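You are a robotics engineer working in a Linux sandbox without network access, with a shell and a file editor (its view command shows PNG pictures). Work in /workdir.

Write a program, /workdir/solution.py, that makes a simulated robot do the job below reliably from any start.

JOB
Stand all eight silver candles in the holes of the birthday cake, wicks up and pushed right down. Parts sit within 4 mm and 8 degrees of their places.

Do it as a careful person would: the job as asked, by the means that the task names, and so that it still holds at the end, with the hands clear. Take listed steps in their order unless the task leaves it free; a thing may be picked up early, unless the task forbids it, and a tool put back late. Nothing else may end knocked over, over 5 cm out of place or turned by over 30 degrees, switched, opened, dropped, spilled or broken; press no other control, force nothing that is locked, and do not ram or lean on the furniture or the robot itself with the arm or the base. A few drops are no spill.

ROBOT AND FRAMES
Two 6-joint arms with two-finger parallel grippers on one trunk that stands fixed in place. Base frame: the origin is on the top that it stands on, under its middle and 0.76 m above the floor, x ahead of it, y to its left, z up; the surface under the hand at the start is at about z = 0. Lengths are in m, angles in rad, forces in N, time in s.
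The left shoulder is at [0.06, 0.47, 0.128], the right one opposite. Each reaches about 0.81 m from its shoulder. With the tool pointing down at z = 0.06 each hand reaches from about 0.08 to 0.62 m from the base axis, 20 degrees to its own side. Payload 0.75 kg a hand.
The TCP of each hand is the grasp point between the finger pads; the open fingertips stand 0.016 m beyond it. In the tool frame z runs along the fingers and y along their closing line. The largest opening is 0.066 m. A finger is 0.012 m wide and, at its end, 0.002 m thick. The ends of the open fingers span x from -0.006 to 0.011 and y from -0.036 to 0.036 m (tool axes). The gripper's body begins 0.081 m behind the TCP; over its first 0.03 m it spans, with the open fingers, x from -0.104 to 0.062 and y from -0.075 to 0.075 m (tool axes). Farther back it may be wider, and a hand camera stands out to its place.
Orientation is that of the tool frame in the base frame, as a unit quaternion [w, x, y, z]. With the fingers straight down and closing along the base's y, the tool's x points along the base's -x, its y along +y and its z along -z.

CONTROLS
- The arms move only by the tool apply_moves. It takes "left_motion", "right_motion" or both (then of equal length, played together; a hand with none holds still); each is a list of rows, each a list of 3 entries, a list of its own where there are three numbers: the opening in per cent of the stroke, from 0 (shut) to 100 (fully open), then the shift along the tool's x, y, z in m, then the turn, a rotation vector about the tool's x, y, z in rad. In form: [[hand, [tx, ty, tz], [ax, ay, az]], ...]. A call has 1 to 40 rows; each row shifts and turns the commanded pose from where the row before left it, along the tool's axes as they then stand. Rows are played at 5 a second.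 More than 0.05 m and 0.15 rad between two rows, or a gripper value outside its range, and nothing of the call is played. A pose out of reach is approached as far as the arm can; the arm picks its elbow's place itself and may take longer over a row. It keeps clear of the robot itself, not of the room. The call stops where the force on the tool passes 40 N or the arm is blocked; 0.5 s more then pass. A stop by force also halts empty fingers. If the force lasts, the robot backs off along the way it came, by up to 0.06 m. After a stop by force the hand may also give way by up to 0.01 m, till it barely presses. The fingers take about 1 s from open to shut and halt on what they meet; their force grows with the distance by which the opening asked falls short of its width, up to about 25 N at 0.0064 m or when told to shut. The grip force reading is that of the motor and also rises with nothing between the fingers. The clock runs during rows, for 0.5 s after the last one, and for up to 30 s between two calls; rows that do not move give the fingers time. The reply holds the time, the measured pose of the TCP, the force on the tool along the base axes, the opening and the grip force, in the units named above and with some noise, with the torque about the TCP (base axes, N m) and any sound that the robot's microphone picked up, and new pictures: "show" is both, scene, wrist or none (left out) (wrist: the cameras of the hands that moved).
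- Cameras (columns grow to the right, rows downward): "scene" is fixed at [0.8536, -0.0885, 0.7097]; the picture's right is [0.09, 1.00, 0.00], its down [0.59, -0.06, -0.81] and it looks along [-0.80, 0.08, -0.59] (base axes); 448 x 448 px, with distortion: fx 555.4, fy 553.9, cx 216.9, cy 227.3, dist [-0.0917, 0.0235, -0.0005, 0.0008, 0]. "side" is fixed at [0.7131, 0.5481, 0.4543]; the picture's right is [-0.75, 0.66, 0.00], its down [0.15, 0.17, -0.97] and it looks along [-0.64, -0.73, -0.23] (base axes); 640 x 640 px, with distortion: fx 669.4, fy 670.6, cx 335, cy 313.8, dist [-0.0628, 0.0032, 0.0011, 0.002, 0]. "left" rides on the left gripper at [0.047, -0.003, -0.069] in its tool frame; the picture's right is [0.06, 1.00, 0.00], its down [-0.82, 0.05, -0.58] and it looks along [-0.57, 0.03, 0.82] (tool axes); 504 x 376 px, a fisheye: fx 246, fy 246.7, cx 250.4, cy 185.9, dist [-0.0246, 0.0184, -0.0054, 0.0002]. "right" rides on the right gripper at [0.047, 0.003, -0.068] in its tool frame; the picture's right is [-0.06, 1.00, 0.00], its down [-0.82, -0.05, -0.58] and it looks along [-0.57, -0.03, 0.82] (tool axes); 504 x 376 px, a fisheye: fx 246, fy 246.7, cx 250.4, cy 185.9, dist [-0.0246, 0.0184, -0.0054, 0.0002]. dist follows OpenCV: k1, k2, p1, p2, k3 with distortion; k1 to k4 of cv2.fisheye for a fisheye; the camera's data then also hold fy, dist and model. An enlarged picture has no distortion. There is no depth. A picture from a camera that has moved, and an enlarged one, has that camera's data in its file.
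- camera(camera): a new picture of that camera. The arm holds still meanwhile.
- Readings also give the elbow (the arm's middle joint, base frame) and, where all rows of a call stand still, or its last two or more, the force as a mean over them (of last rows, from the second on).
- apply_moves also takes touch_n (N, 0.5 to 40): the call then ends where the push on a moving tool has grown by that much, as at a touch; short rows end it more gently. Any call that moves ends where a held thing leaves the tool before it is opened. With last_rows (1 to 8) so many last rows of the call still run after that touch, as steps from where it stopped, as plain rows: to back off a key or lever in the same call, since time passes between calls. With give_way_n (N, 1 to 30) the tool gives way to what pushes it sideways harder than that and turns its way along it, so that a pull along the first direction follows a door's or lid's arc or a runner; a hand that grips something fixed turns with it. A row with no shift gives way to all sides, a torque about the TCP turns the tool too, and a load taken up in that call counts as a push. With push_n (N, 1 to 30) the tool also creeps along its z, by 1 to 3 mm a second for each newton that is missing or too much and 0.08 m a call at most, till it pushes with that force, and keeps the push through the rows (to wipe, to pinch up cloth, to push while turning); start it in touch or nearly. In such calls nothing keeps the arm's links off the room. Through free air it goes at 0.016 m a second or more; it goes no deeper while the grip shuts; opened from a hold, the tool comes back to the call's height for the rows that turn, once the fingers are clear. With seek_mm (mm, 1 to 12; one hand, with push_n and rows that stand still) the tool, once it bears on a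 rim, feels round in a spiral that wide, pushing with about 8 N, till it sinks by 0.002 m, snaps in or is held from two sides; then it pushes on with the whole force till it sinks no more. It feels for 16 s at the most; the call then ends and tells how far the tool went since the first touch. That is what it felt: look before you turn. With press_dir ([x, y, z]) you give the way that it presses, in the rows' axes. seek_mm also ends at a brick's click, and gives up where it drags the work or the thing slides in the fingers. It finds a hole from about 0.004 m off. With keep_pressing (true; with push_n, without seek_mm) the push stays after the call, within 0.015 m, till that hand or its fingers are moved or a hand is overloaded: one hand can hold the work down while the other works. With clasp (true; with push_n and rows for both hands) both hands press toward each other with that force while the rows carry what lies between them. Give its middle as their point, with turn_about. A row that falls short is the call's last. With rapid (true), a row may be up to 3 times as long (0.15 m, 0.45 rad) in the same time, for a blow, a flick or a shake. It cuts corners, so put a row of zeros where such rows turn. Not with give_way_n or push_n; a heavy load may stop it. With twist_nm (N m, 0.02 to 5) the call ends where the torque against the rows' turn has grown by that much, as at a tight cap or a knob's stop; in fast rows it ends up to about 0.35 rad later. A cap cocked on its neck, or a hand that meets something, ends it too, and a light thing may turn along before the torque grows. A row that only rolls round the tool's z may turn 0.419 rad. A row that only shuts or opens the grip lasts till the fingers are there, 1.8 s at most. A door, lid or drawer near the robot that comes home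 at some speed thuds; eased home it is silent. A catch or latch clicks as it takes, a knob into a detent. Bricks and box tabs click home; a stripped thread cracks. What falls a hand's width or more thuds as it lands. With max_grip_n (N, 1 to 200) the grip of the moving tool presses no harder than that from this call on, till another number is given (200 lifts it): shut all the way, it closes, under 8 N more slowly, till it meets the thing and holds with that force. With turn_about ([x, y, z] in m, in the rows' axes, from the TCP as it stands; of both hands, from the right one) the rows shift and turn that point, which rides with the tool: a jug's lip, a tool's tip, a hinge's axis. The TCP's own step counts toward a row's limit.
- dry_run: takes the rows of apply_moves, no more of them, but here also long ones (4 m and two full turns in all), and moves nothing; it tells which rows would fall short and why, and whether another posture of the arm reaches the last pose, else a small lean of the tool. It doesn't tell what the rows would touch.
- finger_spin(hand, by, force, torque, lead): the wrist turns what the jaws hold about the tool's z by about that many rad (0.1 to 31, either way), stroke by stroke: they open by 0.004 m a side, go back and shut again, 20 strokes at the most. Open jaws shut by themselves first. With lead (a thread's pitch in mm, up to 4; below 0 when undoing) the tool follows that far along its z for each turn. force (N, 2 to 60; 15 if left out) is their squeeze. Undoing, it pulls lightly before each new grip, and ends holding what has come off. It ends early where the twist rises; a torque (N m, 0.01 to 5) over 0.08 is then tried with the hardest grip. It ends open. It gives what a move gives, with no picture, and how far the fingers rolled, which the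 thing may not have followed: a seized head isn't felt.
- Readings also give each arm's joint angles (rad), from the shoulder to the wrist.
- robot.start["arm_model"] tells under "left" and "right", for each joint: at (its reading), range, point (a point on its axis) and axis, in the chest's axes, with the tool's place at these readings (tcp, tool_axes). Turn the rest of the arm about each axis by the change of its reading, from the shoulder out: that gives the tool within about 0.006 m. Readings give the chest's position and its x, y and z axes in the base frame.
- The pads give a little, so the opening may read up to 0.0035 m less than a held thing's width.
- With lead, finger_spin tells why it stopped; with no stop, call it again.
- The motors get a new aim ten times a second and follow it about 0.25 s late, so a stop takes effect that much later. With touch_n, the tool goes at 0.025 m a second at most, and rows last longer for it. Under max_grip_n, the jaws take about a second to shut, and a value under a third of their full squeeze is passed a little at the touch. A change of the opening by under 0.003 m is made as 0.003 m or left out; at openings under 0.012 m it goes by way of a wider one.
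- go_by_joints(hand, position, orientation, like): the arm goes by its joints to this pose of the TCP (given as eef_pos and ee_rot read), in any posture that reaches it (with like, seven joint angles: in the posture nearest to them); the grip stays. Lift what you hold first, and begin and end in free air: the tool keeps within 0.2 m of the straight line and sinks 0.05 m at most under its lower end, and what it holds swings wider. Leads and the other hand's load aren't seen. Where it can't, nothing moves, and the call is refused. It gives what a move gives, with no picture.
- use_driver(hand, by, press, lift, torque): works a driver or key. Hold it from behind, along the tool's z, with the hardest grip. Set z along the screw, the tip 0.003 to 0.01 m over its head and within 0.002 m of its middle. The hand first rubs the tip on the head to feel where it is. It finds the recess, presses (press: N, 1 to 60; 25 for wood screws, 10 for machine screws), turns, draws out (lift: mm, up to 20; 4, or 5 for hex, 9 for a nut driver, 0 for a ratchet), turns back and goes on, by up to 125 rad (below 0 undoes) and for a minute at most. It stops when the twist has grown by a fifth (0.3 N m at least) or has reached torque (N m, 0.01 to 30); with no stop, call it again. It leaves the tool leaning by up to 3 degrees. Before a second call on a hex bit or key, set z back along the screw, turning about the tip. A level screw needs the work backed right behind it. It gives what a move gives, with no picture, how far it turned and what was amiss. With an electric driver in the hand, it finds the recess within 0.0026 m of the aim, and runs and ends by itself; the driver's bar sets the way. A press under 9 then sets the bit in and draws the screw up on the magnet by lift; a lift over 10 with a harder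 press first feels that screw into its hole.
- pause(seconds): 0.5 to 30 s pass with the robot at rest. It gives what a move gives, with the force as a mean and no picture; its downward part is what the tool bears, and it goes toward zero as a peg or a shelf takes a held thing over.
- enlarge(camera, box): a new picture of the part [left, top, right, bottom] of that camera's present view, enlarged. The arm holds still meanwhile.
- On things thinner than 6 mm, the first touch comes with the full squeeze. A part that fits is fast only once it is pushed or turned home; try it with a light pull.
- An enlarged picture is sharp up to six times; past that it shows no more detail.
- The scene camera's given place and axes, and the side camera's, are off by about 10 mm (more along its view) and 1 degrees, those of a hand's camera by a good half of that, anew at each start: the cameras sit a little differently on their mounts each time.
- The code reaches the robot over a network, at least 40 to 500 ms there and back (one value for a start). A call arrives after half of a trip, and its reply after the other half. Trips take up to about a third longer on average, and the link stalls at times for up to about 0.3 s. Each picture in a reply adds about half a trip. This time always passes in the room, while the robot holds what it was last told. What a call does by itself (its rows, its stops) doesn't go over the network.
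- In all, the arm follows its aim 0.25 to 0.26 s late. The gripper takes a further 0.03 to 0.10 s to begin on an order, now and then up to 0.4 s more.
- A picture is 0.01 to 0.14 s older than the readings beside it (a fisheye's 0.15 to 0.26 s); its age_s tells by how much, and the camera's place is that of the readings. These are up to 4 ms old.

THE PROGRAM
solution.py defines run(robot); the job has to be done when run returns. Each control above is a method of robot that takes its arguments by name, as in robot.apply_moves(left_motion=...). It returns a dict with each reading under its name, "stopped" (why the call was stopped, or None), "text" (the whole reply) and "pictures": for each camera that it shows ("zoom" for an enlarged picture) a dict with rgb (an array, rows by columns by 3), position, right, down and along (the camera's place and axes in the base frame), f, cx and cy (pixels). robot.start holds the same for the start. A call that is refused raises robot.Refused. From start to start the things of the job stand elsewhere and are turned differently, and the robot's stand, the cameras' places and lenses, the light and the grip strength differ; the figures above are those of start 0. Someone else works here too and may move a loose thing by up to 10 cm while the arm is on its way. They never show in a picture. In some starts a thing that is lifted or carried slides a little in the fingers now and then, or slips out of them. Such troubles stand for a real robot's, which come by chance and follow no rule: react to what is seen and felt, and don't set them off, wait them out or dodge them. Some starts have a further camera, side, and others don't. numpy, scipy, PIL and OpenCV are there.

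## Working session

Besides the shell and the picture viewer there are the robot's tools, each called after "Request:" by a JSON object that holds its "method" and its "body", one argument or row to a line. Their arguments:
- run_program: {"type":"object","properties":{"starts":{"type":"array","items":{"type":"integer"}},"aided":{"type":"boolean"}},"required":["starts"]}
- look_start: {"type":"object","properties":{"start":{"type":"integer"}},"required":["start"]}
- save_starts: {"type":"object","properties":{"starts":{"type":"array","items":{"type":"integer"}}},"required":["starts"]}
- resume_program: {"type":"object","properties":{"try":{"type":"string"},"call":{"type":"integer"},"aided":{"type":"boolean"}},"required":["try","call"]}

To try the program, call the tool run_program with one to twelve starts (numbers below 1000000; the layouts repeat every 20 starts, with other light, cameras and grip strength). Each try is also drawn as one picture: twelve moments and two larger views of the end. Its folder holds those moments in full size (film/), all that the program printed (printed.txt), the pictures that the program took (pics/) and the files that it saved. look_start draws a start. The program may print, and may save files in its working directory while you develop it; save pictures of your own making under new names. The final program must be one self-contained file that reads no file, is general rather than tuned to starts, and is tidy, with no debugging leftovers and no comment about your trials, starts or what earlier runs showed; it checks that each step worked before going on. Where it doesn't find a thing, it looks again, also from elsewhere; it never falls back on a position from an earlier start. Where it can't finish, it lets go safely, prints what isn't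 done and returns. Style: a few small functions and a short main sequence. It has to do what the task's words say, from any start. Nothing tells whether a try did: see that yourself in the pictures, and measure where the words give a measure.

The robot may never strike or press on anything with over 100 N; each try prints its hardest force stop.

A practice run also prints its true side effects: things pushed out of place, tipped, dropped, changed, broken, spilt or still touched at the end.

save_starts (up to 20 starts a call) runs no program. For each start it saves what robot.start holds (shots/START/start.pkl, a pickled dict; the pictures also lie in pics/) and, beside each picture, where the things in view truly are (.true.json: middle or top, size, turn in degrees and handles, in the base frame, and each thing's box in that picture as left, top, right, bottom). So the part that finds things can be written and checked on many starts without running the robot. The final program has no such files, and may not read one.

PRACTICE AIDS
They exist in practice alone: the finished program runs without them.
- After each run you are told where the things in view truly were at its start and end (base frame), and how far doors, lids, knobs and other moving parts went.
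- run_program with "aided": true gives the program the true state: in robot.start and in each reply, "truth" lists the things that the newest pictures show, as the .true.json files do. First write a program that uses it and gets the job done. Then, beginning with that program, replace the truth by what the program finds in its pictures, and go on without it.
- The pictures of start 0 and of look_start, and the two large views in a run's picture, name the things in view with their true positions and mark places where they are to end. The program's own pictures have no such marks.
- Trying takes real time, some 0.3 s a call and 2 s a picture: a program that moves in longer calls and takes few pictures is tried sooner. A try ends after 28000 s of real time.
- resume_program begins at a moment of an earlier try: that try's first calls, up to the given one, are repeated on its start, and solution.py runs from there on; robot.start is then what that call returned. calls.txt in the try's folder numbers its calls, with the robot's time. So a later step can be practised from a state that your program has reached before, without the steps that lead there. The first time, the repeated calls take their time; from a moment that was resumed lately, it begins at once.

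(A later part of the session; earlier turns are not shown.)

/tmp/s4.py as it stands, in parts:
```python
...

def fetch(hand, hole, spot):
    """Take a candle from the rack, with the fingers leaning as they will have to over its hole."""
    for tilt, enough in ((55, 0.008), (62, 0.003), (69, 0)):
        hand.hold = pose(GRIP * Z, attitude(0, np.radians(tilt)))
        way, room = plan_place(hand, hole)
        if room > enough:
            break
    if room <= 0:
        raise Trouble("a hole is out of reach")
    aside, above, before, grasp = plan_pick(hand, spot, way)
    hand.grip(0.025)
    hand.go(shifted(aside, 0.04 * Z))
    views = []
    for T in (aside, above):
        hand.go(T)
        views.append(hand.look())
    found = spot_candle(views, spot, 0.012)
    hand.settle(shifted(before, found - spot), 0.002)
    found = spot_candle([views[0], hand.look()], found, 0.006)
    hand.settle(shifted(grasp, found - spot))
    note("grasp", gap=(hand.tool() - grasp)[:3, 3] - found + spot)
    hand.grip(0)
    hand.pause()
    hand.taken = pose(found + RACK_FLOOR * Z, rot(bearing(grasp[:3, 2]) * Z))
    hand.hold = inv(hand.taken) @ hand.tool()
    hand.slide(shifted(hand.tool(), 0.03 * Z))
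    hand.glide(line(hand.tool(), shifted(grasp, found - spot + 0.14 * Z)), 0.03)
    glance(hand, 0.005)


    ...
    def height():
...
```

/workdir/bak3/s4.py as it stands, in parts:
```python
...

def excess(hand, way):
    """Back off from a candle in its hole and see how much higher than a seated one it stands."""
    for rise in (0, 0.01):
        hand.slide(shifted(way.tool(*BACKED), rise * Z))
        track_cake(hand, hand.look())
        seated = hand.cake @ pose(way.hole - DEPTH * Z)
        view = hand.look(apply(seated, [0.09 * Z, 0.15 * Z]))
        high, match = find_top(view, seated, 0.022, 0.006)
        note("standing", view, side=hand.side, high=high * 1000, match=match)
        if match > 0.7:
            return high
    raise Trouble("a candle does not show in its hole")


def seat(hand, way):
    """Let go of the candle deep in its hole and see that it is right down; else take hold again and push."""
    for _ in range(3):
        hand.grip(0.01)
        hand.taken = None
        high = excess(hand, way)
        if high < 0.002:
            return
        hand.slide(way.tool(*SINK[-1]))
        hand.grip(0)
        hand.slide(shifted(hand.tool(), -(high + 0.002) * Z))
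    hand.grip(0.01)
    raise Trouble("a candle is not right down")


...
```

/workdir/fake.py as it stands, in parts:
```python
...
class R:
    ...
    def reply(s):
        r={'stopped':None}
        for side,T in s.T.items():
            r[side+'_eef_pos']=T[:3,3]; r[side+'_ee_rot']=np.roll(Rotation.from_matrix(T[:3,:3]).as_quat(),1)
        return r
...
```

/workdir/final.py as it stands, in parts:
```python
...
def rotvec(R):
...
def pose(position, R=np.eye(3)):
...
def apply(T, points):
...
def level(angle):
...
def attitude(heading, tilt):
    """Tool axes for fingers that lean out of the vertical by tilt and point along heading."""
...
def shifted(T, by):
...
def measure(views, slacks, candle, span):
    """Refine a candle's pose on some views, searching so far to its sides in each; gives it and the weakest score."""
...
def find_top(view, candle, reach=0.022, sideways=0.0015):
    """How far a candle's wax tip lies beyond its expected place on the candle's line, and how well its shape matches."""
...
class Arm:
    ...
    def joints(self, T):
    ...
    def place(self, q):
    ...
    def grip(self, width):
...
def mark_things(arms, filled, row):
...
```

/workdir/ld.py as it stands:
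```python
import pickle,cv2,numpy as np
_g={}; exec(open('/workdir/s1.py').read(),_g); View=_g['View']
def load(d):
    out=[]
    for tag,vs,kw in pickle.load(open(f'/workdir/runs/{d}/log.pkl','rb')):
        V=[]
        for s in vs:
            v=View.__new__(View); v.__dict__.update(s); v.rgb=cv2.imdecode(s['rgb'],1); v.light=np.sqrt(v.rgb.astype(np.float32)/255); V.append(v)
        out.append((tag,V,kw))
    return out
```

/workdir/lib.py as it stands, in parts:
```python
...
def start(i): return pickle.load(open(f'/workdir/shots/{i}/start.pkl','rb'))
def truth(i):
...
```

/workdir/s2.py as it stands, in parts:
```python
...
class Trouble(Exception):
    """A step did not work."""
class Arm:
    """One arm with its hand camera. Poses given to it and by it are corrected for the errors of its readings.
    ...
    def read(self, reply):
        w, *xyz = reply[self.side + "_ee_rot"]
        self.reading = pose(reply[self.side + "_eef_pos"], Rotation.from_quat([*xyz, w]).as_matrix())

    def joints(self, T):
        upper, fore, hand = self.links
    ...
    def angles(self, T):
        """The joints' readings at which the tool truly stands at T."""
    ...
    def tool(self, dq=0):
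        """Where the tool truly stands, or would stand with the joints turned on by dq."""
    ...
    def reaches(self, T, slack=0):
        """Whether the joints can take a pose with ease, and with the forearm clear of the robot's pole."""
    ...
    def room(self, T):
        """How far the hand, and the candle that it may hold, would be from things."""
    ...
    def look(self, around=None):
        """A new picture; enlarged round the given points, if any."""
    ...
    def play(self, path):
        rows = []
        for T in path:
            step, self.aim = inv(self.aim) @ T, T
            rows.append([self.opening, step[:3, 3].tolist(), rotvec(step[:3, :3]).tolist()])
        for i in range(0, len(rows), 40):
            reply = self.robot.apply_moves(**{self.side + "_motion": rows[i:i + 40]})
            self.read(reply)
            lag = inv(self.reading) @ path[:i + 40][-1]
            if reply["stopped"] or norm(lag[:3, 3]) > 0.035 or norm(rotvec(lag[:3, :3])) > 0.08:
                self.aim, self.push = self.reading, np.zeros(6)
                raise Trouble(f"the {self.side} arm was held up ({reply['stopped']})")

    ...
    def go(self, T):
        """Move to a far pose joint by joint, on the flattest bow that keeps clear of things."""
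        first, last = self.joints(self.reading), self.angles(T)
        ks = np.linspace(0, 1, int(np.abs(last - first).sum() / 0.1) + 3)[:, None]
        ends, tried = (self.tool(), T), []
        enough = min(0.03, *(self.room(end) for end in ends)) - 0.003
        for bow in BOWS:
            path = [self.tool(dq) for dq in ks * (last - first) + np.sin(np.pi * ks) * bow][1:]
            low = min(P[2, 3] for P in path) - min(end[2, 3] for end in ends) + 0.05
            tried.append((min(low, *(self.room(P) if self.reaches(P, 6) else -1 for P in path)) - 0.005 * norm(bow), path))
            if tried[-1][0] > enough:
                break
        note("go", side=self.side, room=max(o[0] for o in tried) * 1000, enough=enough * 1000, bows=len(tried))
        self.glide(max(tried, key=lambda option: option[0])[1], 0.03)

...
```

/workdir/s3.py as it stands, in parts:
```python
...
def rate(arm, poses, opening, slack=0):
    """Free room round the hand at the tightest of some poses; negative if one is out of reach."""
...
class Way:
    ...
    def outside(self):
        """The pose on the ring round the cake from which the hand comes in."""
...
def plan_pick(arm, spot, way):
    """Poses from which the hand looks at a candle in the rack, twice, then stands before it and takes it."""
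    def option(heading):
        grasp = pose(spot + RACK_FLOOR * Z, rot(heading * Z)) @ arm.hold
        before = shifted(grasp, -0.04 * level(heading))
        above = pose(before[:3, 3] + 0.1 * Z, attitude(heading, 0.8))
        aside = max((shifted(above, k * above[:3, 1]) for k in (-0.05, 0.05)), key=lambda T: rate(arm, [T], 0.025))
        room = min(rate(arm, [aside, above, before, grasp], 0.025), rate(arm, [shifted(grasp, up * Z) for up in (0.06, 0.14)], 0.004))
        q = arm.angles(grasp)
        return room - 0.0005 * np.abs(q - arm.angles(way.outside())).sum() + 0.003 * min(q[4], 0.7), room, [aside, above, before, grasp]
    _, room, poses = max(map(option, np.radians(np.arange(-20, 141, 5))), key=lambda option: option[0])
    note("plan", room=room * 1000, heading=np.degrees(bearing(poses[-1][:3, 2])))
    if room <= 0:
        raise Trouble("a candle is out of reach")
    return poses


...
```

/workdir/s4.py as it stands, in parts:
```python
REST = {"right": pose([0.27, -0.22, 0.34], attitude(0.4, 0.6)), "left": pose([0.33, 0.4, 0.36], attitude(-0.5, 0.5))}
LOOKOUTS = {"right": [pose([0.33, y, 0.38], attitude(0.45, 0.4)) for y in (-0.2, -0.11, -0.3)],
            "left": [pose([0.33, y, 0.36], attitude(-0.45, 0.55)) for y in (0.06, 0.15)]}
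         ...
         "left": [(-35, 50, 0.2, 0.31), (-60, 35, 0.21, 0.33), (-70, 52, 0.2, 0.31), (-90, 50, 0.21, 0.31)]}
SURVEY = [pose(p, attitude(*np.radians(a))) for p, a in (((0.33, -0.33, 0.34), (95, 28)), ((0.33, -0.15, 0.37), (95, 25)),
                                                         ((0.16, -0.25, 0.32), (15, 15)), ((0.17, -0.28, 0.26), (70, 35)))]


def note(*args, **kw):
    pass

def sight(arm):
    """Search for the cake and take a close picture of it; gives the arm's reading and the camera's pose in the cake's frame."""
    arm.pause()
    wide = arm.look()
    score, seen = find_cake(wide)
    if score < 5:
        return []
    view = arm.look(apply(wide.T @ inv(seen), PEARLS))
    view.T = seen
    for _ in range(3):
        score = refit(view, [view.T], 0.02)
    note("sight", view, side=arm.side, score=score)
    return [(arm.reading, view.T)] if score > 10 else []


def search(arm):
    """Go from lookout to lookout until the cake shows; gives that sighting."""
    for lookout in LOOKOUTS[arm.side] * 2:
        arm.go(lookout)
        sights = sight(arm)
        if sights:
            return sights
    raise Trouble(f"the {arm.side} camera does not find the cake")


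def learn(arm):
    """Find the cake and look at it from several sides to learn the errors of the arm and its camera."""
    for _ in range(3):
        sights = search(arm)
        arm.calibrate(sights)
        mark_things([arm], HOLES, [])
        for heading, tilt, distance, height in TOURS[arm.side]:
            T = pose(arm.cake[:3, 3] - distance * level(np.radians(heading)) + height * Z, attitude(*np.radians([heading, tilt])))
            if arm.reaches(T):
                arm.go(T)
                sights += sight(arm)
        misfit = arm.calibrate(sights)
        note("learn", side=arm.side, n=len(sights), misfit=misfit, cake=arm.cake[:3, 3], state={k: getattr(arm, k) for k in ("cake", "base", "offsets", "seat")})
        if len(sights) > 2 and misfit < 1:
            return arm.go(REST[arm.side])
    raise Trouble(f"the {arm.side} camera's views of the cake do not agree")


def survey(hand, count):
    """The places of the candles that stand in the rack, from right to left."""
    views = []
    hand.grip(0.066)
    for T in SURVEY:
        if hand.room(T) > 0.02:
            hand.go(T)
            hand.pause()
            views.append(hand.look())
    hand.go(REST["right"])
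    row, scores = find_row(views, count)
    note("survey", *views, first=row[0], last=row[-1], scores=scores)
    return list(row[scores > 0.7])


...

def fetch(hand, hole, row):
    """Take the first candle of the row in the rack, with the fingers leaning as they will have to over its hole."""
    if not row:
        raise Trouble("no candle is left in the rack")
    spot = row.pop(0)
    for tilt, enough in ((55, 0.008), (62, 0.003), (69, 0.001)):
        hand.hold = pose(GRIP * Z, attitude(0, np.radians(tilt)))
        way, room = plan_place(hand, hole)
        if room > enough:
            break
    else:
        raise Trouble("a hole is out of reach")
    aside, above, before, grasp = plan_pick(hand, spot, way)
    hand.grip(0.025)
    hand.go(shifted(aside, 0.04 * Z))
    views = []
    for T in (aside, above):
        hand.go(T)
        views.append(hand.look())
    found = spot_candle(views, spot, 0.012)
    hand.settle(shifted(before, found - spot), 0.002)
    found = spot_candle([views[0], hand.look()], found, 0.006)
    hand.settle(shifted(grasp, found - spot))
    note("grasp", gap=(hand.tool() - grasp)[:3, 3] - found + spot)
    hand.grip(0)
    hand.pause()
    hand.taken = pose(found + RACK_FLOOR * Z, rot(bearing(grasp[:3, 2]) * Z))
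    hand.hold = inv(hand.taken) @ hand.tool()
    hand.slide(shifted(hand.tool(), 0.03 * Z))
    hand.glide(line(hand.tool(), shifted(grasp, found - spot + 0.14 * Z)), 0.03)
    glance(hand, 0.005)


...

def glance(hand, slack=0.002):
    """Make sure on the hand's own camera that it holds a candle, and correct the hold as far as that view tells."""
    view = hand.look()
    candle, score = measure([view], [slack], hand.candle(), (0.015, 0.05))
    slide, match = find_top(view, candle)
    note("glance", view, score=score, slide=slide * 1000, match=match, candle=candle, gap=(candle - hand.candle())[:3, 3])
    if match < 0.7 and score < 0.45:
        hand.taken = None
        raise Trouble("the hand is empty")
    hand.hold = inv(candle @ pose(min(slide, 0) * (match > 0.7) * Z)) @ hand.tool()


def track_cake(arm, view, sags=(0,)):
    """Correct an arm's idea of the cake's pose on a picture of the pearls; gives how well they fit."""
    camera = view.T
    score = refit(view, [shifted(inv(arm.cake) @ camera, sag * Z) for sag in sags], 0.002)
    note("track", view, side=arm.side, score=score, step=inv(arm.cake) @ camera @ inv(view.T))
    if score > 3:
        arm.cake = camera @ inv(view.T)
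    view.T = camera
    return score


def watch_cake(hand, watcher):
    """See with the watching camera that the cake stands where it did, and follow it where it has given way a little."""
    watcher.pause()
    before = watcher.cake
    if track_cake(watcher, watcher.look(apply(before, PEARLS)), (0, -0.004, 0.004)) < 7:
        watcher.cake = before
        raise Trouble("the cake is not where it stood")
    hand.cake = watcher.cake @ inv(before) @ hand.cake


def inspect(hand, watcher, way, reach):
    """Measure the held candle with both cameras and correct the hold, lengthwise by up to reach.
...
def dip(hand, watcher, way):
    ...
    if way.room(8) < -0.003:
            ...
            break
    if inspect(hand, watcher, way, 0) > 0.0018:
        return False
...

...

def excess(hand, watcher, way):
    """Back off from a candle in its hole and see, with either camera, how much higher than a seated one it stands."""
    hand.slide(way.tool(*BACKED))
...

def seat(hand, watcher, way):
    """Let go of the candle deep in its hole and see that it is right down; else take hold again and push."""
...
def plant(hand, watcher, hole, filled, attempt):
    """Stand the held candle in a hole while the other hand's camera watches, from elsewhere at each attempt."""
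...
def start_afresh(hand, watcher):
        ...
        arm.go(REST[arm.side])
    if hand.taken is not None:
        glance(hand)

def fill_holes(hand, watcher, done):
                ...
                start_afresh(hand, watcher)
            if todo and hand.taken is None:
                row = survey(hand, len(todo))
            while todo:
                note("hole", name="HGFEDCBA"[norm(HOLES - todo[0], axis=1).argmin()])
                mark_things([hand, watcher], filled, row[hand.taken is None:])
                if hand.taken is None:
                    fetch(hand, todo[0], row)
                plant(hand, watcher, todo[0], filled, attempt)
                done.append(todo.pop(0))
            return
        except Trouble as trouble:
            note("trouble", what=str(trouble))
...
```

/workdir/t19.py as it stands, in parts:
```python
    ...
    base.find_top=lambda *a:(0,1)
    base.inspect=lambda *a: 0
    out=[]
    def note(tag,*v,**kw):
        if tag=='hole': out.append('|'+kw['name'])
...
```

```bash
cd /workdir && python - <<'E'
def sub(f,*pairs):
    s=open(f).read()
    for a,b in pairs:
        assert s.count(a)==1,(f,a,s.count(a))
        s=s.replace(a,b)
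    open(f,'w').write(s)
def between(f,a,b):
    s=open(f).read(); return s[s.index(a):s.index(b)]
sub('s2.py',
('''Rotation.from_quat([*xyz, w]).as_matrix())
''','''Rotation.from_quat([*xyz, w]).as_matrix())
        self.width = reply[self.side + "_grip_width"]
'''),
('norm(lag[:3, 3]) > 0.035 or norm(rotvec(lag[:3, :3])) > 0.08','norm(lag[:3, 3]) > 0.06 or norm(rotvec(lag[:3, :3])) > 0.12'))
sub('s4.py',
(between('s4.py','LOOKOUTS =','TOURS ='),
'''LOOKOUTS = {side: [pose([0.33, y, 0.365], attitude(heading, tilt)) for tilt in (0.7, 0.85) for y in ys]
            for side, heading, ys in (("right", 0.45, (-0.2, -0.12, -0.3)), ("left", -0.7, (0.04, 0.11, 0.18)))}
'''),
(between('s4.py','SURVEY =','def note'),
'''SURVEY = [pose(p, attitude(*np.radians(a))) for p, a in (
    ((0.33, -0.33, 0.34), (95, 28)), ((0.33, -0.15, 0.37), (95, 25)), ((0.32, -0.02, 0.31), (90, 30)),
    ((0.16, -0.25, 0.32), (15, 15)), ((0.17, -0.28, 0.26), (70, 35)))]


'''),
('for lookout in LOOKOUTS[arm.side] * 2:','for lookout in LOOKOUTS[arm.side]:'),
('''    for _ in range(3):
        sights = search(arm)''','''    for limit in (1, 1.3, 2):
        sights = search(arm)'''),
('misfit < 1:','misfit < limit:'),
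('''    if score < 5:
        return []''','''    note("find", side=arm.side, score=score)
    if score < 5:
        return []'''),
('''    return list(row[scores > 0.7])''','''    if scores.max() < 0.4:
        raise Trouble("no candle shows in the rack")
    return list(row[scores >= 0.4])'''),
('''def fetch(hand, hole, row):
    """Take the first candle of the row in the rack, with the fingers leaning as they will have to over its hole."""
    if not row:
        raise Trouble("no candle is left in the rack")
    spot = row.pop(0)
''','''def fetch(hand, hole, spot):
    """Take the candle at spot from the rack, with the fingers leaning as they will have to over its hole."""
'''),
('''    hand.hold = inv(hand.taken) @ hand.tool()
''','''    hand.hold = inv(hand.taken) @ hand.tool()
    hand.hold[1, 3] = 0
'''),
(between('s4.py','def glance','def track_cake'),
'''def glance(hand, slack):
    """Make sure that the hand holds a candle, and correct the hold as far as the hand's own camera tells."""
    view = hand.look()
    candle, score = measure([view], [slack], hand.candle(), (0.015, 0.05))
    slide, match = find_top(view, candle)
    note("glance", view, score=score, slide=slide * 1000, match=match, candle=candle, gap=(candle - hand.candle())[:3, 3])
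    if match > 0.77 or score > 0.45:
        hand.hold = inv(candle @ pose(min(slide, 0) * (match > 0.77) * Z)) @ hand.tool()
    elif hand.width < 0.001:
        hand.taken = None
        raise Trouble("the hand is empty")


'''),
('''    watch_cake(hand, watcher)
    glance(hand)''','''    watch_cake(hand, watcher)
    glance(hand, 0.002)'''),
('''    if hand.taken is not None:
        glance(hand)''','''    if hand.taken is not None:
        glance(hand, 0.005)'''),
('if inspect(hand, watcher, way, 0) > 0.0018:','if inspect(hand, watcher, way, 0) > 0.0018 or way.height() > -0.7:'),
(between('s4.py','def excess','def seat'),
'''def excess(hand, way):
    """Back off from a candle in its hole and see how much higher than a seated one it stands; in doubt, look again."""
    highs = []
    for rise in (0, 0.01, -0.005):
        hand.slide(shifted(way.tool(*BACKED), rise * Z))
        track_cake(hand, hand.look())
        seated = hand.cake @ pose(way.hole - DEPTH * Z)
        view = hand.look(apply(seated, [0.09 * Z, 0.15 * Z]))
        high, match = find_top(view, seated, 0.022, 0.006)
        note("standing", view, side=hand.side, high=high * 1000, match=match, seated=seated)
        if (match > 0.7 and abs(high + 0.002) < 0.004) or (match > 0.45 and any(abs(high - h) < 0.003 for h in highs)):
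            return high
        highs.append(high)
    raise Trouble("a candle does not show in its hole")


'''),
('def seat(hand, watcher, way):','def seat(hand, way):'),
('''excess(hand, watcher, way)
        if high < 0.002:''','''excess(hand, way)
        if high < 0.003:'''),
('        seat(hand, watcher, way)','        seat(hand, way)'),
(between('s4.py','            if todo and hand.taken is None:','                plant(hand, watcher, todo[0]'),
'''            while todo:
                note("hole", name="HGFEDCBA"[norm(HOLES - todo[0], axis=1).argmin()])
                mark_things([hand, watcher], filled, row)
                if hand.taken is None:
                    (spot, *others), row = row or survey(hand, len(todo)), []
                    mark_things([hand, watcher], filled, others)
                    fetch(hand, todo[0], spot)
                    row = others
'''))
sub('fake.py',("r[side+'_eef_pos']=T[:3,3];","r[side+'_grip_width']=.004; r[side+'_eef_pos']=T[:3,3];"))
sub('t19.py',("base.inspect=lambda *a: 0","base.inspect=lambda *a: 0"))
E
python t19.py 12 13 3; python - <<'E'
import sys; sys.path.insert(0,'/workdir')
from fake import *
r=R(3)
for side in('right','left'):
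    A=Arm(r,side)
    for T in LOOKOUTS[side]+(SURVEY if side=='right' else []): print(side,A.reaches(T),np.degrees(A.angles(T)).round(), round(A.room(T),3))
E
```

```text
12 326 3704 |H way1 way4 85(16) way3 |G 15(16) |F 30(16) |E 30(16) |D 40(16) |C 45(16) |B 50(16) |A 45(16)
13 310 3455 |H way6 way6 115(16) way6 |G 15(16) |F 20(16) |E 25(16) |D 25(16) |C 30(16) |B 40(16) |A 45(16)
3 325 3624 |H way1 way4 100(16) way3 |G 20(16) |F 30(16) |E 30(16) |D 30(16) |C 40(16) |B 45(16) |A 50(16)
right True [ 54.  -4.  78. -19.  71.  29.] 0.05
right True [ 62.   8.  65. -23.  74.  36.] 0.05
right True [ 36. -17.  88.  -7.  70.  11.] 0.05
right True [ 57.  -9.  86. -26.  61.  35.] 0.05
right True [ 65.   4.  74. -31.  64.  43.] 0.05
right True [ 38. -22.  96. -10.  59.  13.] 0.05
right True [  9.  -1.  75.  29. 102. -78.] 0.05
right True [ 40.  18.  46.  21. 100. -48.] 0.05
right True [ 53.  29.  44.  18.  83. -35.] 0.05
right True [ 76. -14.  87. -13. 100.  58.] 0.05
right True [ 49. -38. 117.  13.  68. -22.] 0.05
left True [-64.  20.  50.  16.  73. -23.] 0.05
left True [-58.   7.  66.  12.  69. -19.] 0.05
left True [-50.  -4.  77.   7.  67. -11.] 0.05
left True [-65.  15.  61.  21.  60. -28.] 0.05
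left True [-59.   2.  75.  17.  56. -23.] 0.05
left True [-51.  -8.  86.  10.  55. -13.] 0.05
```

```bash
cd /workdir && python - <<'E'
from lib import *
import numpy as np
for i in range(20):
    T=[t for t in truth(i) if 'size' in t]
    y=max(t['centre'][1] for t in T if 'pearl' in t['name'])-0.0805
    row=np.array(sorted([t['centre'] for t in T if 'silver' in t['name']],key=lambda c:c[1]))
    d=row[-1]-row[0]; s=start(i)
    print(i,'cake %.2f'%y,len(row),'mid',row.mean(0)[:2].round(3),'rel y %.3f'%(row.mean(0)[1]-y),'yaw %.0f'%(np.degrees(np.arctan2(d[1],d[0]))-90),'far',row[-1][:2].round(3),'shoulder',s['arm_model']['right']['point'][1],np.round(s['chest position'],3))
E
```

```text
0 cake -0.07 8 mid [ 0.2   -0.023] rel y 0.048 yaw -1 far [0.203 0.124] shoulder [0.06, -0.47, 0.0] [-0.     0.     0.128]
1 cake -0.07 8 mid [ 0.213 -0.035] rel y 0.036 yaw 13 far [0.179 0.108] shoulder [0.06, -0.47, 0.0] [-0.    -0.     0.128]
2 cake -0.07 8 mid [ 0.226 -0.03 ] rel y 0.040 yaw 10 far [0.201 0.115] shoulder [0.06, -0.47, 0.0] [-0.     0.     0.128]
3 cake -0.07 8 mid [0.237 0.012] rel y 0.082 yaw 1 far [0.235 0.159] shoulder [0.06, -0.47, 0.0] [-0.     0.     0.128]
4 cake -0.17 8 mid [ 0.224 -0.053] rel y 0.117 yaw -9 far [0.246 0.092] shoulder [0.06, -0.47, 0.0] [ 0.    -0.     0.128]
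5 cake -0.07 8 mid [ 0.186 -0.057] rel y 0.013 yaw 19 far [0.137 0.081] shoulder [0.06, -0.47, 0.0] [0.    0.    0.128]
6 cake -0.07 8 mid [0.23  0.008] rel y 0.078 yaw 4 far [0.219 0.155] shoulder [0.06, -0.47, 0.0] [-0.    -0.     0.128]
7 cake -0.07 8 mid [ 0.214 -0.045] rel y 0.025 yaw -10 far [0.24 0.1 ] shoulder [0.06, -0.47, 0.0] [0.    0.    0.128]
8 cake -0.07 8 mid [ 0.216 -0.01 ] rel y 0.060 yaw -14 far [0.251 0.133] shoulder [0.06, -0.47, 0.0] [-0.     0.     0.128]
9 cake -0.12 8 mid [ 0.184 -0.083] rel y 0.037 yaw -13 far [0.216 0.06 ] shoulder [0.06, -0.47, 0.0] [0.    0.    0.128]
10 cake -0.07 8 mid [0.224 0.014] rel y 0.083 yaw -5 far [0.236 0.16 ] shoulder [0.06, -0.47, 0.0] [ 0.    -0.     0.128]
11 cake -0.12 8 mid [ 0.22  -0.029] rel y 0.091 yaw 0 far [0.22  0.118] shoulder [0.06, -0.47, 0.0] [-0.    -0.     0.128]
12 cake -0.07 8 mid [0.236 0.048] rel y 0.118 yaw 0 far [0.236 0.195] shoulder [0.06, -0.47, 0.0] [ 0.    -0.     0.128]
13 cake -0.12 8 mid [ 0.218 -0.052] rel y 0.069 yaw -1 far [0.222 0.095] shoulder [0.06, -0.47, 0.0] [ 0.    -0.     0.128]
14 cake -0.07 8 mid [ 0.202 -0.042] rel y 0.027 yaw -20 far [0.253 0.096] shoulder [0.06, -0.47, 0.0] [-0.    -0.     0.128]
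15 cake -0.12 8 mid [ 0.232 -0.033] rel y 0.087 yaw 1 far [0.229 0.114] shoulder [0.06, -0.47, 0.0] [0.    0.    0.128]
16 cake -0.07 8 mid [0.201 0.039] rel y 0.109 yaw -1 far [0.204 0.186] shoulder [0.06, -0.47, 0.0] [0.    0.    0.128]
17 cake -0.07 8 mid [0.209 0.032] rel y 0.102 yaw -2 far [0.215 0.179] shoulder [0.06, -0.47, 0.0] [ 0.    -0.     0.128]
18 cake -0.07 8 mid [ 0.18 -0.03] rel y 0.041 yaw 22 far [0.126 0.107] shoulder [0.06, -0.47, 0.0] [-0.     0.     0.128]
19 cake -0.07 8 mid [0.2 0. ] rel y 0.070 yaw -21 far [0.251 0.138] shoulder [0.06, -0.47, 0.0] [0.    0.    0.128]
```

```bash
cd /workdir && python - <<'E'
import pickle,glob,numpy as np
np.set_printoptions(precision=1,suppress=True,linewidth=220)
O=[kw['state']['offsets'] for d in sorted(glob.glob('runs/04[45]*')) for t,v,kw in pickle.load(open(d+'/log.pkl','rb')) if t=='learn']
print(np.degrees(np.std(O,0)),np.degrees(np.abs(O).max(0)))
E
cat > t42.py <<'E'
# random layouts, kinematic only
from fake import *
base.QUIET=True
R.Refused=KeyError
for i in range(int(sys.argv[1]),int(sys.argv[2])):
    g=np.random.default_rng(i); r=R(i%20)
    y=g.choice([-.07,-.07,-.12,-.17]); mid=np.array([g.uniform(.175,.24),y+g.uniform(.01,.125),0]); yaw=np.radians(g.uniform(-23,23))
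    row=mid+np.outer((np.arange(8)-3.5)*.042,level(np.pi/2+yaw))
    cake=pose([0.47,y,0]); offs={s:np.radians(g.normal(size=6)*[0,.5,.6,1.5,1.5,3]) for s in('left','right')}
    base.sight=lambda arm: [(arm.reading,inv(cake)@arm.place(arm.joints(arm.reading)+offs[arm.side])@arm.mount)]
    Arm.look=lambda s,around=None: None
    base.find_row=lambda v,c:(row[8-c:],np.ones(c))
    base.spot_candle=lambda v,spot,reach:spot
    base.glance=lambda *h:0
    base.track_cake=base.watch_cake=lambda *a:0
    base.find_top=lambda *a:(0,1)
    base.inspect=lambda *a: 0
    out=[]
    def note(tag,*v,**kw):
        if tag=='hole': out.append('|'+kw['name'])
        if tag=='way' and kw['room']<5: out.append('way%.0f'%kw['room'])
        if tag=='plan' and kw['room']<10: out.append('%d(%.0f)'%(round(kw['heading']),kw['room']))
        if tag=='go' and (kw['room']<8): out.append('GO-%s:%d/%d/%d'%(kw['side'],kw['room'],kw['enough'],kw['bows']))
        if tag=='trouble': out.append('TROUBLE:'+kw['what'][:14]); raise KeyError('stop')
    base.note=note; base.print=lambda *a:0
    base.run(r)
    print(i,y,mid[:2].round(2),round(np.degrees(yaw)),row[-1][:2].round(2),''.join(o if o[0]=='|' else ' '+o for o in out),flush=True)
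E
(OMP_NUM_THREADS=1 timeout 560 python t42.py 0 24 > a1.txt &  OMP_NUM_THREADS=1 timeout 560 python t42.py 24 48 > a2.txt; wait); cat a1.txt a2.txt
```

```text
[0.  0.3 0.2 2.7 1.4 2. ] [0.  0.8 0.4 7.6 3.2 4.5]
0 -0.17 [ 0.19 -0.16] -22 [ 0.25 -0.02] |H|G|F|E|D|C|B|A
1 -0.07 [ 0.24 -0.04] 21 [0.18 0.09] |H way1 way4 way3|G|F|E|D|C|B|A
2 -0.17 [ 0.19 -0.07] -19 [0.24 0.07]  GO-left:-1000/27/125|H|G|F|E|D|C|B|A
3 -0.17 [ 0.19 -0.07] 4 [0.18 0.08] |H|G|F|E|D|C|B|A
4 -0.12 [0.21 0.  ] -19 [0.26 0.14] |H|G|F|E|D|C|B|A
5 -0.12 [ 0.23 -0.05] -10 [0.25 0.09] |H|G|F|E|D|C|B|A
6 -0.07 [ 0.2  -0.02] -6 [0.21 0.13] |H way1 way4 way3|G|F|E|D|C|B|A
7 -0.17 [ 0.23 -0.07] -13 [0.27 0.07] |H|G|F|E|D|C|B|A
8 -0.12 [ 0.24 -0.07] 13 [0.21 0.07]  GO-left:-1000/27/125|H|G|F|E|D|C|B|A
9 -0.07 [0.19 0.01] 13 [0.16 0.15] |H way1 way4 way3|G|F|E|D|C|B|A
10 -0.17 [ 0.19 -0.06] -16 [0.23 0.08] |H|G|F|E|D|C|B|A
11 -0.07 [0.21 0.01] -22 [0.26 0.15]  GO-left:-1000/27/125|H way1 way4 way3|G|F|E|D|C|B|A
12 -0.12 [ 0.24 -0.09] -15 [0.27 0.05] |H|G|F|E|D|C|B|A
13 -0.17 [ 0.23 -0.07] -11 [0.26 0.08] |H|G|F|E|D|C|B|A
14 -0.07 [0.2  0.02] 17 [0.16 0.16] |H way1 way4 way3|G|F|E|D|C|B|A
15 -0.17 [ 0.23 -0.12] -21 [0.28 0.02] |H|G|F|E|D|C|B|A
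16 -0.12 [ 0.2 -0.1] -7 [0.22 0.05] |H|G|F|E|D|C|B|A
17 -0.12 [ 0.19 -0.05] -6 [0.2 0.1] |H|G|F|E|D|C|B|A
18 -0.17 [ 0.22 -0.13] -19 [0.27 0.01] |H|G|F|E|D|C|B|A
19 -0.12 [ 0.24 -0.08] -20 [0.29 0.06] |H|G|F|E|D|C|B|A
20 -0.17 [ 0.2  -0.15] 1 [0.2 0. ] |H|G|F|E|D|C|B|A
21 -0.07 [0.21 0.02] -19 [0.26 0.16] |H way4 way4 way3|G|F|E|D|C|B|A
22 -0.17 [ 0.19 -0.15] 7 [ 0.17 -0.  ]  GO-left:-1000/27/125|H|G|F|E|D|C|B|A
23 -0.07 [ 0.22 -0.05] -18 [0.26 0.09] |H way1 way4 way3|G|F|E|D|C|B|A
24 -0.07 [0.2  0.01] 0 [0.2  0.15] |H way1 way4 way3|G|F|E|D|C|B|A
25 -0.12 [ 0.18 -0.09] -6 [0.19 0.06] |H|G|F|E|D|C|B|A
26 -0.17 [ 0.19 -0.15] 10 [ 0.17 -0.01] |H|G|F|E|D|C|B|A
27 -0.07 [ 0.2  -0.05] -8 [0.22 0.1 ] |H way4 way4 way3|G|F|E|D|C|B|A
28 -0.12 [ 0.23 -0.02] -22 [0.29 0.11]  GO-left:-1000/27/125|H|G|F|E|D|C|B|A
29 -0.17 [ 0.21 -0.1 ] -11 [0.24 0.04] |H|G|F|E|D|C|B|A
30 -0.07 [ 0.2  -0.05] 4 [0.19 0.1 ] |H way1 way4 way3|G|F|E|D|C|B|A
31 -0.12 [ 0.18 -0.03] -1 [0.18 0.11]  GO-left:-1000/27/125|H|G|F|E|D|C|B|A
32 -0.17 [ 0.21 -0.12] -8 [0.23 0.03] |H|G|F|E|D|C|B|A
33 -0.17 [ 0.21 -0.06] -11 [0.24 0.09] |H|G|F|E|D|C|B|A
34 -0.07 [ 0.23 -0.03] 7 [0.21 0.11] |H way1 way4 way3|G|F|E|D|C|B|A
35 -0.07 [0.2  0.05] 21 [0.15 0.19] |H way1 way4 way4|G|F|E|D|C|B|A
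36 -0.07 [0.2  0.04] -4 [0.21 0.19] |H way4 way4 way3|G|F|E|D|C|B|A
37 -0.07 [ 0.22 -0.05] 9 [0.19 0.09] |H way1 way4 way3|G|F|E|D|C|B|A
38 -0.07 [0.19 0.02] 6 [0.18 0.17] |H way1 way4 way3|G|F|E|D|C|B|A
39 -0.17 [ 0.21 -0.14] -9 [0.23 0.  ] |H|G|F|E|D|C|B|A
40 -0.12 [ 0.22 -0.  ] -20 [0.27 0.14] |H|G|F|E|D|C|B|A
41 -0.12 [ 0.22 -0.1 ] 15 [0.19 0.05] |H|G|F|E|D|C|B|A
42 -0.07 [0.2  0.04] 9 [0.18 0.18]  GO-left:-1000/27/125|H way1 way4 way3|G|F|E|D|C|B|A GO-right:-1000/27/125 GO-right:-1000/27/125
43 -0.12 [ 0.18 -0.11] 16 [0.14 0.03] |H|G|F|E|D|C|B|A
44 -0.12 [ 0.19 -0.06] 22 [0.14 0.07] |H|G|F|E|D|C|B|A
45 -0.17 [ 0.21 -0.07] 14 [0.17 0.07] |H|G|F|E|D|C|B|A
46 -0.12 [ 0.18 -0.08] 6 [0.17 0.07] |H|G|F|E|D|C|B|A
47 -0.07 [ 0.22 -0.01] -18 [0.27 0.13] |H way1 way4 way3|G|F|E|D|C|B|A
```

```bash
cd /workdir && cat > ed.py <<'E'
def sub(f,*pairs):
    s=open(f).read()
    for a,b in pairs:
        assert s.count(a)==1,(f,a,s.count(a))
        s=s.replace(a,b)
    open(f,'w').write(s)
def between(f,a,b):
    s=open(f).read(); return s[s.index(a):s.index(b)]
E
python - <<'E'
from ed import *
sub('s2.py',('''            tried.append((min(low, *(self.room(P) if self.reaches(P, 6) else -1 for P in path)) - 0.005 * norm(bow), path))
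''','''            strained = not all(self.reaches(P, 6) for P in path)
            tried.append((min(low, *map(self.room, path)) - strained - 0.005 * norm(bow), path))
'''))
sub('s4.py',('''    hand.go(shifted(aside, 0.04 * Z))
''',''))
E
sed -i "s/if tag=='go' and (kw\['room'\]<8)/if tag=='go' and (kw['room']<12)/" t42.py
(OMP_NUM_THREADS=1 python t42.py 35 39 &  OMP_NUM_THREADS=1 python t42.py 42 46; wait); grep -n "aside, 0.04" bak/*.py s4_old.py flow_*.py | head -3
```

```text
35 -0.07 [0.2  0.05] 21 [0.15 0.19] |H way1 way4 way4|G|F|E|D|C|B|A
42 -0.07 [0.2  0.04] 9 [0.18 0.18]  GO-left:-950/27/125|H way1 way4 way3|G|F|E|D|C|B|A
36 -0.07 [0.2  0.04] -4 [0.21 0.19] |H way4 way4 way3|G|F|E|D|C|B|A
43 -0.12 [ 0.18 -0.11] 16 [0.14 0.03] |H|G|F|E|D|C|B|A
37 -0.07 [ 0.22 -0.05] 9 [0.19 0.09] |H way1 way4 way3|G|F|E|D|C|B|A
44 -0.12 [ 0.19 -0.06] 22 [0.14 0.07] |H|G|F|E|D|C|B|A
38 -0.07 [0.19 0.02] 6 [0.18 0.17] |H way1 way4 way3|G|F|E|D|C|B|A
45 -0.17 [ 0.21 -0.07] 14 [0.17 0.07] |H|G|F|E|D|C|B|A
```

```bash
cd /workdir && python - <<'E'
from ed import *
sub('s4.py',('''    aside, above, before, grasp = plan_pick(hand, spot, way)
    hand.grip(0.025)
''','''    over, aside, above, before, grasp = plan_pick(hand, spot, way)
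    hand.grip(0.025)
    hand.go(over)
'''))
sub('s3.py',(between('s3.py','        room = min(rate(arm, [aside','    _, room, poses'),
'''        poses, q = [shifted(aside, 0.04 * Z), aside, above, before, grasp], arm.angles(grasp)
        room = min(rate(arm, poses, 0.025), rate(arm, [shifted(grasp, up * Z) for up in (0.06, 0.14)], 0.004))
        return room - 0.0005 * np.abs(q - arm.angles(way.outside())).sum() + 0.003 * min(q[4], 0.7), room, poses
'''),
('"""Poses from which the hand looks at a candle in the rack, twice, then stands before it and takes it."""','"""Poses in which the hand comes over a candle in the rack, looks at it twice, stands before it and takes it."""'))
E
(OMP_NUM_THREADS=1 python t42.py 35 39 &  OMP_NUM_THREADS=1 python t42.py 42 45; wait); cat flow.py; cat flow_H.py
```

```text
35 -0.07 [0.2  0.05] 21 [0.15 0.19] |H way1 way4 way4|G|F|E|D|C|B|A
42 -0.07 [0.2  0.04] 9 [0.18 0.18]  GO-left:-950/27/125|H way1 way4 way3|G|F|E|D|C|B|A
36 -0.07 [0.2  0.04] -4 [0.21 0.19] |H way4 way4 way3|G|F|E|D|C|B|A
43 -0.12 [ 0.18 -0.11] 16 [0.14 0.03] |H|G|F|E|D|C|B|A
37 -0.07 [ 0.22 -0.05] 9 [0.19 0.09] |H way1 way4 way3|G|F|E|D|C|B|A
44 -0.12 [ 0.19 -0.06] 22 [0.14 0.07] |H|G|F|E|D|C|B|A
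38 -0.07 [0.19 0.02] 6 [0.18 0.17] |H way1 way4 way3|G|F|E|D|C|B|A
from base import *
import base, traceback
def run(robot):
  base.QUIET=True; robot=Spy(robot)
  try: base.run(robot)
  except Exception: traceback.print_exc(limit=-3)
  finally: dump()
from base import *
import base, traceback
def run(robot):
  base.QUIET=True; robot=Spy(robot)
  try:
    hand, watcher = Arm(robot, "right"), Arm(robot, "left")
    draw_back(hand, watcher)
    for arm in (watcher, hand):
        arm.grip(0); learn(arm)
    row=survey(hand,8); hole=HOLES[0]
    mark_things([hand, watcher], [], row[1:]); fetch(hand,hole,row)
    for n in range(8):
        note('hole',name='H')
        way, room = plan_place(hand, hole)
        hand.go(way.outside())
        if n==0:
            watcher.go(plan_watch(watcher, way, [])[0]); watcher.pause()
        watch_cake(hand, watcher); glance(hand)
        if n==7: enter(hand,watcher,way); break
        hand.settle(way.tool(*HOVER),.005)
        if not dip(hand,watcher,way): note('missed')
        hand.slide(shifted(hand.tool(), 0.012 * Z), way.tool(*HOVER), way.outside())
    seat(hand,way); hand.slide(way.outside())
  except Exception: traceback.print_exc(limit=-3)
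  finally: dump()
```

Request:
{"method": "run_program", "body": {
  "starts": [52,53]
}}

```text
start 52: the program ran to its end; ended at 1040 s after 591 calls; force stops 0; side effects: none; picture: runs/046_start52/film.png
truly, at the start (base frame, m): silver birthday candle middle [0.236, 0.195, 0.072], turned -180.0 degrees; silver birthday candle middle [0.236, 0.153, 0.072], turned -180.0 degrees; silver birthday candle middle [0.236, 0.111, 0.072], turned -180.0 degrees; silver birthday candle middle [0.236, 0.069, 0.072], turned -180.0 degrees; silver birthday candle middle [0.236, 0.027, 0.072], turned -180.0 degrees; silver birthday candle middle [0.237, -0.015, 0.072], turned -180.0 degrees; silver birthday candle middle [0.237, -0.057, 0.072], turned -180.0 degrees; silver birthday candle middle [0.237, -0.099, 0.072], turned -180.0 degrees; blue flip cap middle [0.172, -0.621, 0.197], turned to 170.0 degrees (shut 0.0, open 170.0); camera power button middle [0.242, -0.448, 0.06], slid to -0.0 (shut 0.0, open 0.002); camera shutter button middle [0.218, -0.441, 0.06], slid to -0.0 (shut 0.0, open 0.002); pearl cake pick middle [0.496, 0.011, 0.237], turned 90.0 degrees; blue shaker lid middle [0.124, -0.629, 0.179], turned 180.0 degrees; black compact camera middle [0.25, -0.45, 0.03], turned -15.0 degrees; camera battery flap middle [0.2, -0.437, 0.029], turned to 0.0 degrees (shut 0.0, open 110.0); camera wrist strap middle [0.359, -0.472, 0.002]
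truly, at the end (base frame, m): silver birthday candle middle [0.397, -0.106, 0.229], turned 151.0 degrees; silver birthday candle middle [0.398, -0.036, 0.229], turned 142.0 degrees; silver birthday candle middle [0.43, -0.139, 0.229], turned 152.0 degrees; silver birthday candle middle [0.43, -0.07, 0.229], turned 145.0 degrees; silver birthday candle middle [0.429, -0.002, 0.229], turned 176.0 degrees; silver birthday candle middle [0.472, -0.15, 0.229], turned 174.0 degrees; silver birthday candle middle [0.472, 0.01, 0.229], turned 172.0 degrees; silver birthday candle middle [0.519, -0.138, 0.229], turned -157.0 degrees; pearl cake pick middle [0.507, -0.137, 0.241], turned -78.0 degrees; chocolate birthday cake middle [0.47, -0.07, 0.157], turned 0.0 degrees; lighter safety slide middle [0.285, -0.28, 0.011], slid to -0.0 (shut 0.0, open 0.008); red candle lighter middle [0.305, -0.304, 0.011], turned 20.0 degrees; lighter trigger middle [0.29, -0.313, 0.011], slid to -0.0 (shut 0.0, open 0.007); pearl cake pick middle [0.561, -0.073, 0.252], turned -11.0 degrees; greeting card middle [0.501, 0.52, 0.074], turned -85.0 degrees; camera shutter button middle [0.218, -0.441, 0.06], slid to -0.0 (shut 0.0, open 0.002)
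truly, parts that move: blue flip cap turns from 0 (shut) to 170 (open) degrees: 170 at the start, 170 to 170 on the way, 170 at the end; camera power button slides from 0 (shut) to 2 (open) mm: -0 at the start, -0 to -0 on the way, -0 at the end; camera shutter button slides from 0 (shut) to 2 (open) mm: -0 at the start, -0 to -0 on the way, -0 at the end; camera battery flap turns from 0 (shut) to 110 (open) degrees: 0 at the start, 0 to 0 on the way, 0 at the end; lighter safety slide slides from 0 (shut) to 8 (open) mm: -0 at the start, -0 to -0 on the way, -0 at the end; lighter trigger slides from 0 (shut) to 7 (open) mm: -0 at the start, -0 to -0 on the way, -0 at the end; phone side button slides from 0 (shut) to 1 (open) mm: -0 at the start, -0 to -0 on the way, -0 at the end; candle box lid turns from 0 (shut) to 170 (open) degrees: -0 at the start, -0 to -0 on the way, -0 at the end

start 53: the program ran to its end; ended at 1181 s after 635 calls; force stops 0; side effects: none; picture: runs/046_start53/film.png
truly, at the start (base frame, m): silver birthday candle middle [0.222, 0.095, 0.072], turned 179.0 degrees; silver birthday candle middle [0.221, 0.053, 0.072], turned 179.0 degrees; silver birthday candle middle [0.22, 0.011, 0.072], turned 179.0 degrees; silver birthday candle middle [0.219, -0.031, 0.072], turned 179.0 degrees; silver birthday candle middle [0.218, -0.073, 0.072], turned 179.0 degrees; silver birthday candle middle [0.217, -0.115, 0.072], turned 179.0 degrees; silver birthday candle middle [0.216, -0.157, 0.072], turned 179.0 degrees; silver birthday candle middle [0.215, -0.199, 0.072], turned 179.0 degrees; pearl cake pick middle [0.496, -0.188, 0.242], turned -90.0 degrees; chocolate birthday cake middle [0.47, -0.12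, 0.157], turned 0.0 degrees; pearl cake pick middle [0.496, -0.04, 0.237], turned 90.0 degrees; pearl cake pick middle [0.561, -0.116, 0.252], turned 0.0 degrees; greeting card middle [0.501, 0.47, 0.074], turned -85.0 degrees; glass cake stand middle [0.47, -0.12, 0.053], turned 180.0 degrees; black mobile phone middle [0.29, 0.39, 0.005], turned -80.0 degrees; phone side button middle [0.324, 0.358, 0.005], slid to -0.0 (shut 0.0, open 0.001)
truly, at the end (base frame, m): silver birthday candle middle [0.397, -0.155, 0.229], turned 148.0 degrees; silver birthday candle middle [0.398, -0.086, 0.229], turned 153.0 degrees; silver birthday candle middle [0.429, -0.189, 0.229], turned 155.0 degrees; silver birthday candle middle [0.429, -0.121, 0.229], turned 170.0 degrees; silver birthday candle middle [0.472, -0.2, 0.229], turned 177.0 degrees; silver birthday candle middle [0.429, -0.053, 0.229], turned -178.0 degrees; silver birthday candle middle [0.472, -0.04, 0.229], turned -178.0 degrees; silver birthday candle middle [0.52, -0.189, 0.229], turned 180.0 degrees; pearl cake pick middle [0.507, -0.187, 0.241], turned -79.0 degrees; chocolate birthday cake middle [0.47, -0.12, 0.157], turned 0.0 degrees; pearl cake pick middle [0.561, -0.123, 0.252], turned -11.0 degrees; pearl cake pick middle [0.508, -0.041, 0.236], turned 78.0 degrees; greeting card middle [0.501, 0.47, 0.074], turned -85.0 degrees; lighter safety slide middle [0.285, -0.33, 0.011], slid to -0.0 (shut 0.0, open 0.008); glass cake stand middle [0.47, -0.12, 0.053], turned 180.0 degrees; black mobile phone middle [0.29, 0.39, 0.005], turned -80.0 degrees
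truly, parts that move: phone side button slides from 0 (shut) to 1 (open) mm: -0 at the start, -0 to -0 on the way, -0 at the end; lighter safety slide slides from 0 (shut) to 8 (open) mm: -0 at the start, -0 to -0 on the way, -0 at the end; lighter trigger slides from 0 (shut) to 7 (open) mm: -0 at the start, -0 to -0 on the way, -0 at the end; camera battery flap turns from 0 (shut) to 110 (open) degrees: 0 at the start, 0 to 0 on the way, 0 at the end; camera shutter button slides from 0 (shut) to 2 (open) mm: -0 at the start, -0 to -0 on the way, -0 at the end; camera power button slides from 0 (shut) to 2 (open) mm: -0 at the start, -0 to -0 on the way, -0 at the end; candle box lid turns from 0 (shut) to 170 (open) degrees: -0 at the start, -0 to -0 on the way, -0 at the end
Trouble: the held candle does not show
Trouble: the held candle does not show
```

```bash
cd /workdir; python rep.py 046; python - <<'E'
import pickle,glob,numpy as np
np.set_printoptions(precision=2,suppress=True,linewidth=220)
for d in sorted(glob.glob('/workdir/runs/046*')):
    L=pickle.load(open(d+'/log.pkl','rb'))
    print([(kw['side'][0],round(float(kw['score']))) for t,v,kw in L if t=='find'])
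    for t,v,kw in L:
        if t=='survey': print(len(v),kw['scores'])
    print([(i,round(float(kw['score']),2)) for i,kw in enumerate(kw for t,v,kw in L if t=='measure')])
E
cat t24.py
```

```text
046_start52: | H D 4.7/0.5 | G D 3.8/0.8 | F D 1.6/0.6 | E D LOST-right(4.7) 1.1/0.8 | D D 2.6/1.0 | C D 3.8/0.8 | B D 2.5/0.8 | A D 2.5/0.8
046_start53: | H RACK[-1.2  0.6][43. 36.] LOST-right(0.9) LOST-right(4.2) D 3.4/0.5 sunk1.6@6 | G RACK[-3.  -0.6][37. 39.] RACK[0.3 0.3][37. 53.] LOST-right(0.7) LOST-right(0.8) D LOST-right(0.9) 2.2/0.6 | F RACK[-1.8 -0.6][41. 37.] LOST-right(3.6) GAP[ 0.5 -0.8  0.5]0.34(1.00) TROUBLE(the held candle does not show) | F LOST-right(3.5) GAP[-0.5 -1.1  0.4]0.32(1.00) TROUBLE(the held candle does not show) | E LOST-right(3.2) LOST-right(5.0) D 3.9/1.0 | F RACK[-1.2 -0.6][39. 42.] RACK[-0.3 -0.3][39. 44.] LOST-right(3.5) GAP[ 0.9 -0.6  1. ]0.41(1.00) D 1.3/0.8 | D D 3.0/1.4 | C D 2.7/0.7 | B D 1.8/1.3 | A GAP[-0.9 -0.5  0.9]0.42(1.00) D 3.7/1.5
[('l', 13), ('l', 7), ('l', 9), ('l', 10), ('l', 12), ('r', 11), ('r', 13), ('r', 8), ('r', 7), ('r', 11), ('r', 10), ('r', 9)]
5 [1.83 2.22 2.09 2.3  2.11 1.5  1.36 1.64]
[(0, 0.72), (1, 0.69), (2, 0.67), (3, 0.63), (4, 0.63), (5, 0.63), (6, 0.58), (7, 0.6), (8, 0.62), (9, 0.57), (10, 0.52), (11, 0.62), (12, 0.66), (13, 0.65), (14, 0.6), (15, 0.63), (16, 0.62), (17, 0.64), (18, 0.69), (19, 0.64), (20, 0.6), (21, 0.65), (22, 0.64), (23, 0.63)]
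[('l', 7), ('l', 6), ('l', 8), ('l', 8), ('l', 8), ('r', 9), ('r', 7), ('r', 7), ('r', 6), ('r', 7), ('r', 10), ('r', 8), ('l', 6), ('r', 10), ('l', 7), ('r', 8)]
5 [1.12 1.64 2.09 1.89 1.79 1.81 2.42 2.17]
[(0, 0.46), (1, 0.52), (2, 0.55), (3, 0.65), (4, 0.58), (5, 0.58), (6, 0.34), (7, 0.32), (8, 0.61), (9, 0.59), (10, 0.59), (11, 0.41), (12, 0.57), (13, 0.63), (14, 0.55), (15, 0.63), (16, 0.55), (17, 0.57), (18, 0.61), (19, 0.63), (20, 0.6), (21, 0.58), (22, 0.56), (23, 0.42), (24, 0.56), (25, 0.56)]
import sys
from ld import *
# run:index ... draws measured line on both measure views and the holder's wide view
rows=[]
for a in sys.argv[1:]:
    r,i=a.split(':'); L=load(r); k=[j for j,e in enumerate(L) if e[0]=='measure'][int(i)]
    _,V,kw=L[k]; V=V+[L[k-1][1][0]]; foot=kw['foot']+kw['hole']; ims=[]
    for n,v in enumerate(V):
        s=420/v.rgb.shape[0]; im=cv2.resize(v.rgb,None,fx=s,fy=s,interpolation=cv2.INTER_CUBIC)
        for f,c in ((foot,(0,255,0)),(foot-kw['gap'],(255,0,0))):
            for t in (0,.015,.03,.045,.12):
                p=(v.project(f+t*kw['axis'])+.5)*s-.5; cv2.circle(im,tuple(int(x) for x in p),2,c,-1)
        ims.append(im)
    rows.append(np.hstack(ims))
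W=max(i.shape[1] for i in rows)
cv2.imwrite('viz/a.png',np.vstack([np.pad(i,((0,0),(0,W-i.shape[1]),(0,0))) for i in rows])[...,::-1])
```

```bash
cd /workdir && python t24.py 046_start53:6 046_start53:7 046_start53:12
```

```text
(no output)
```

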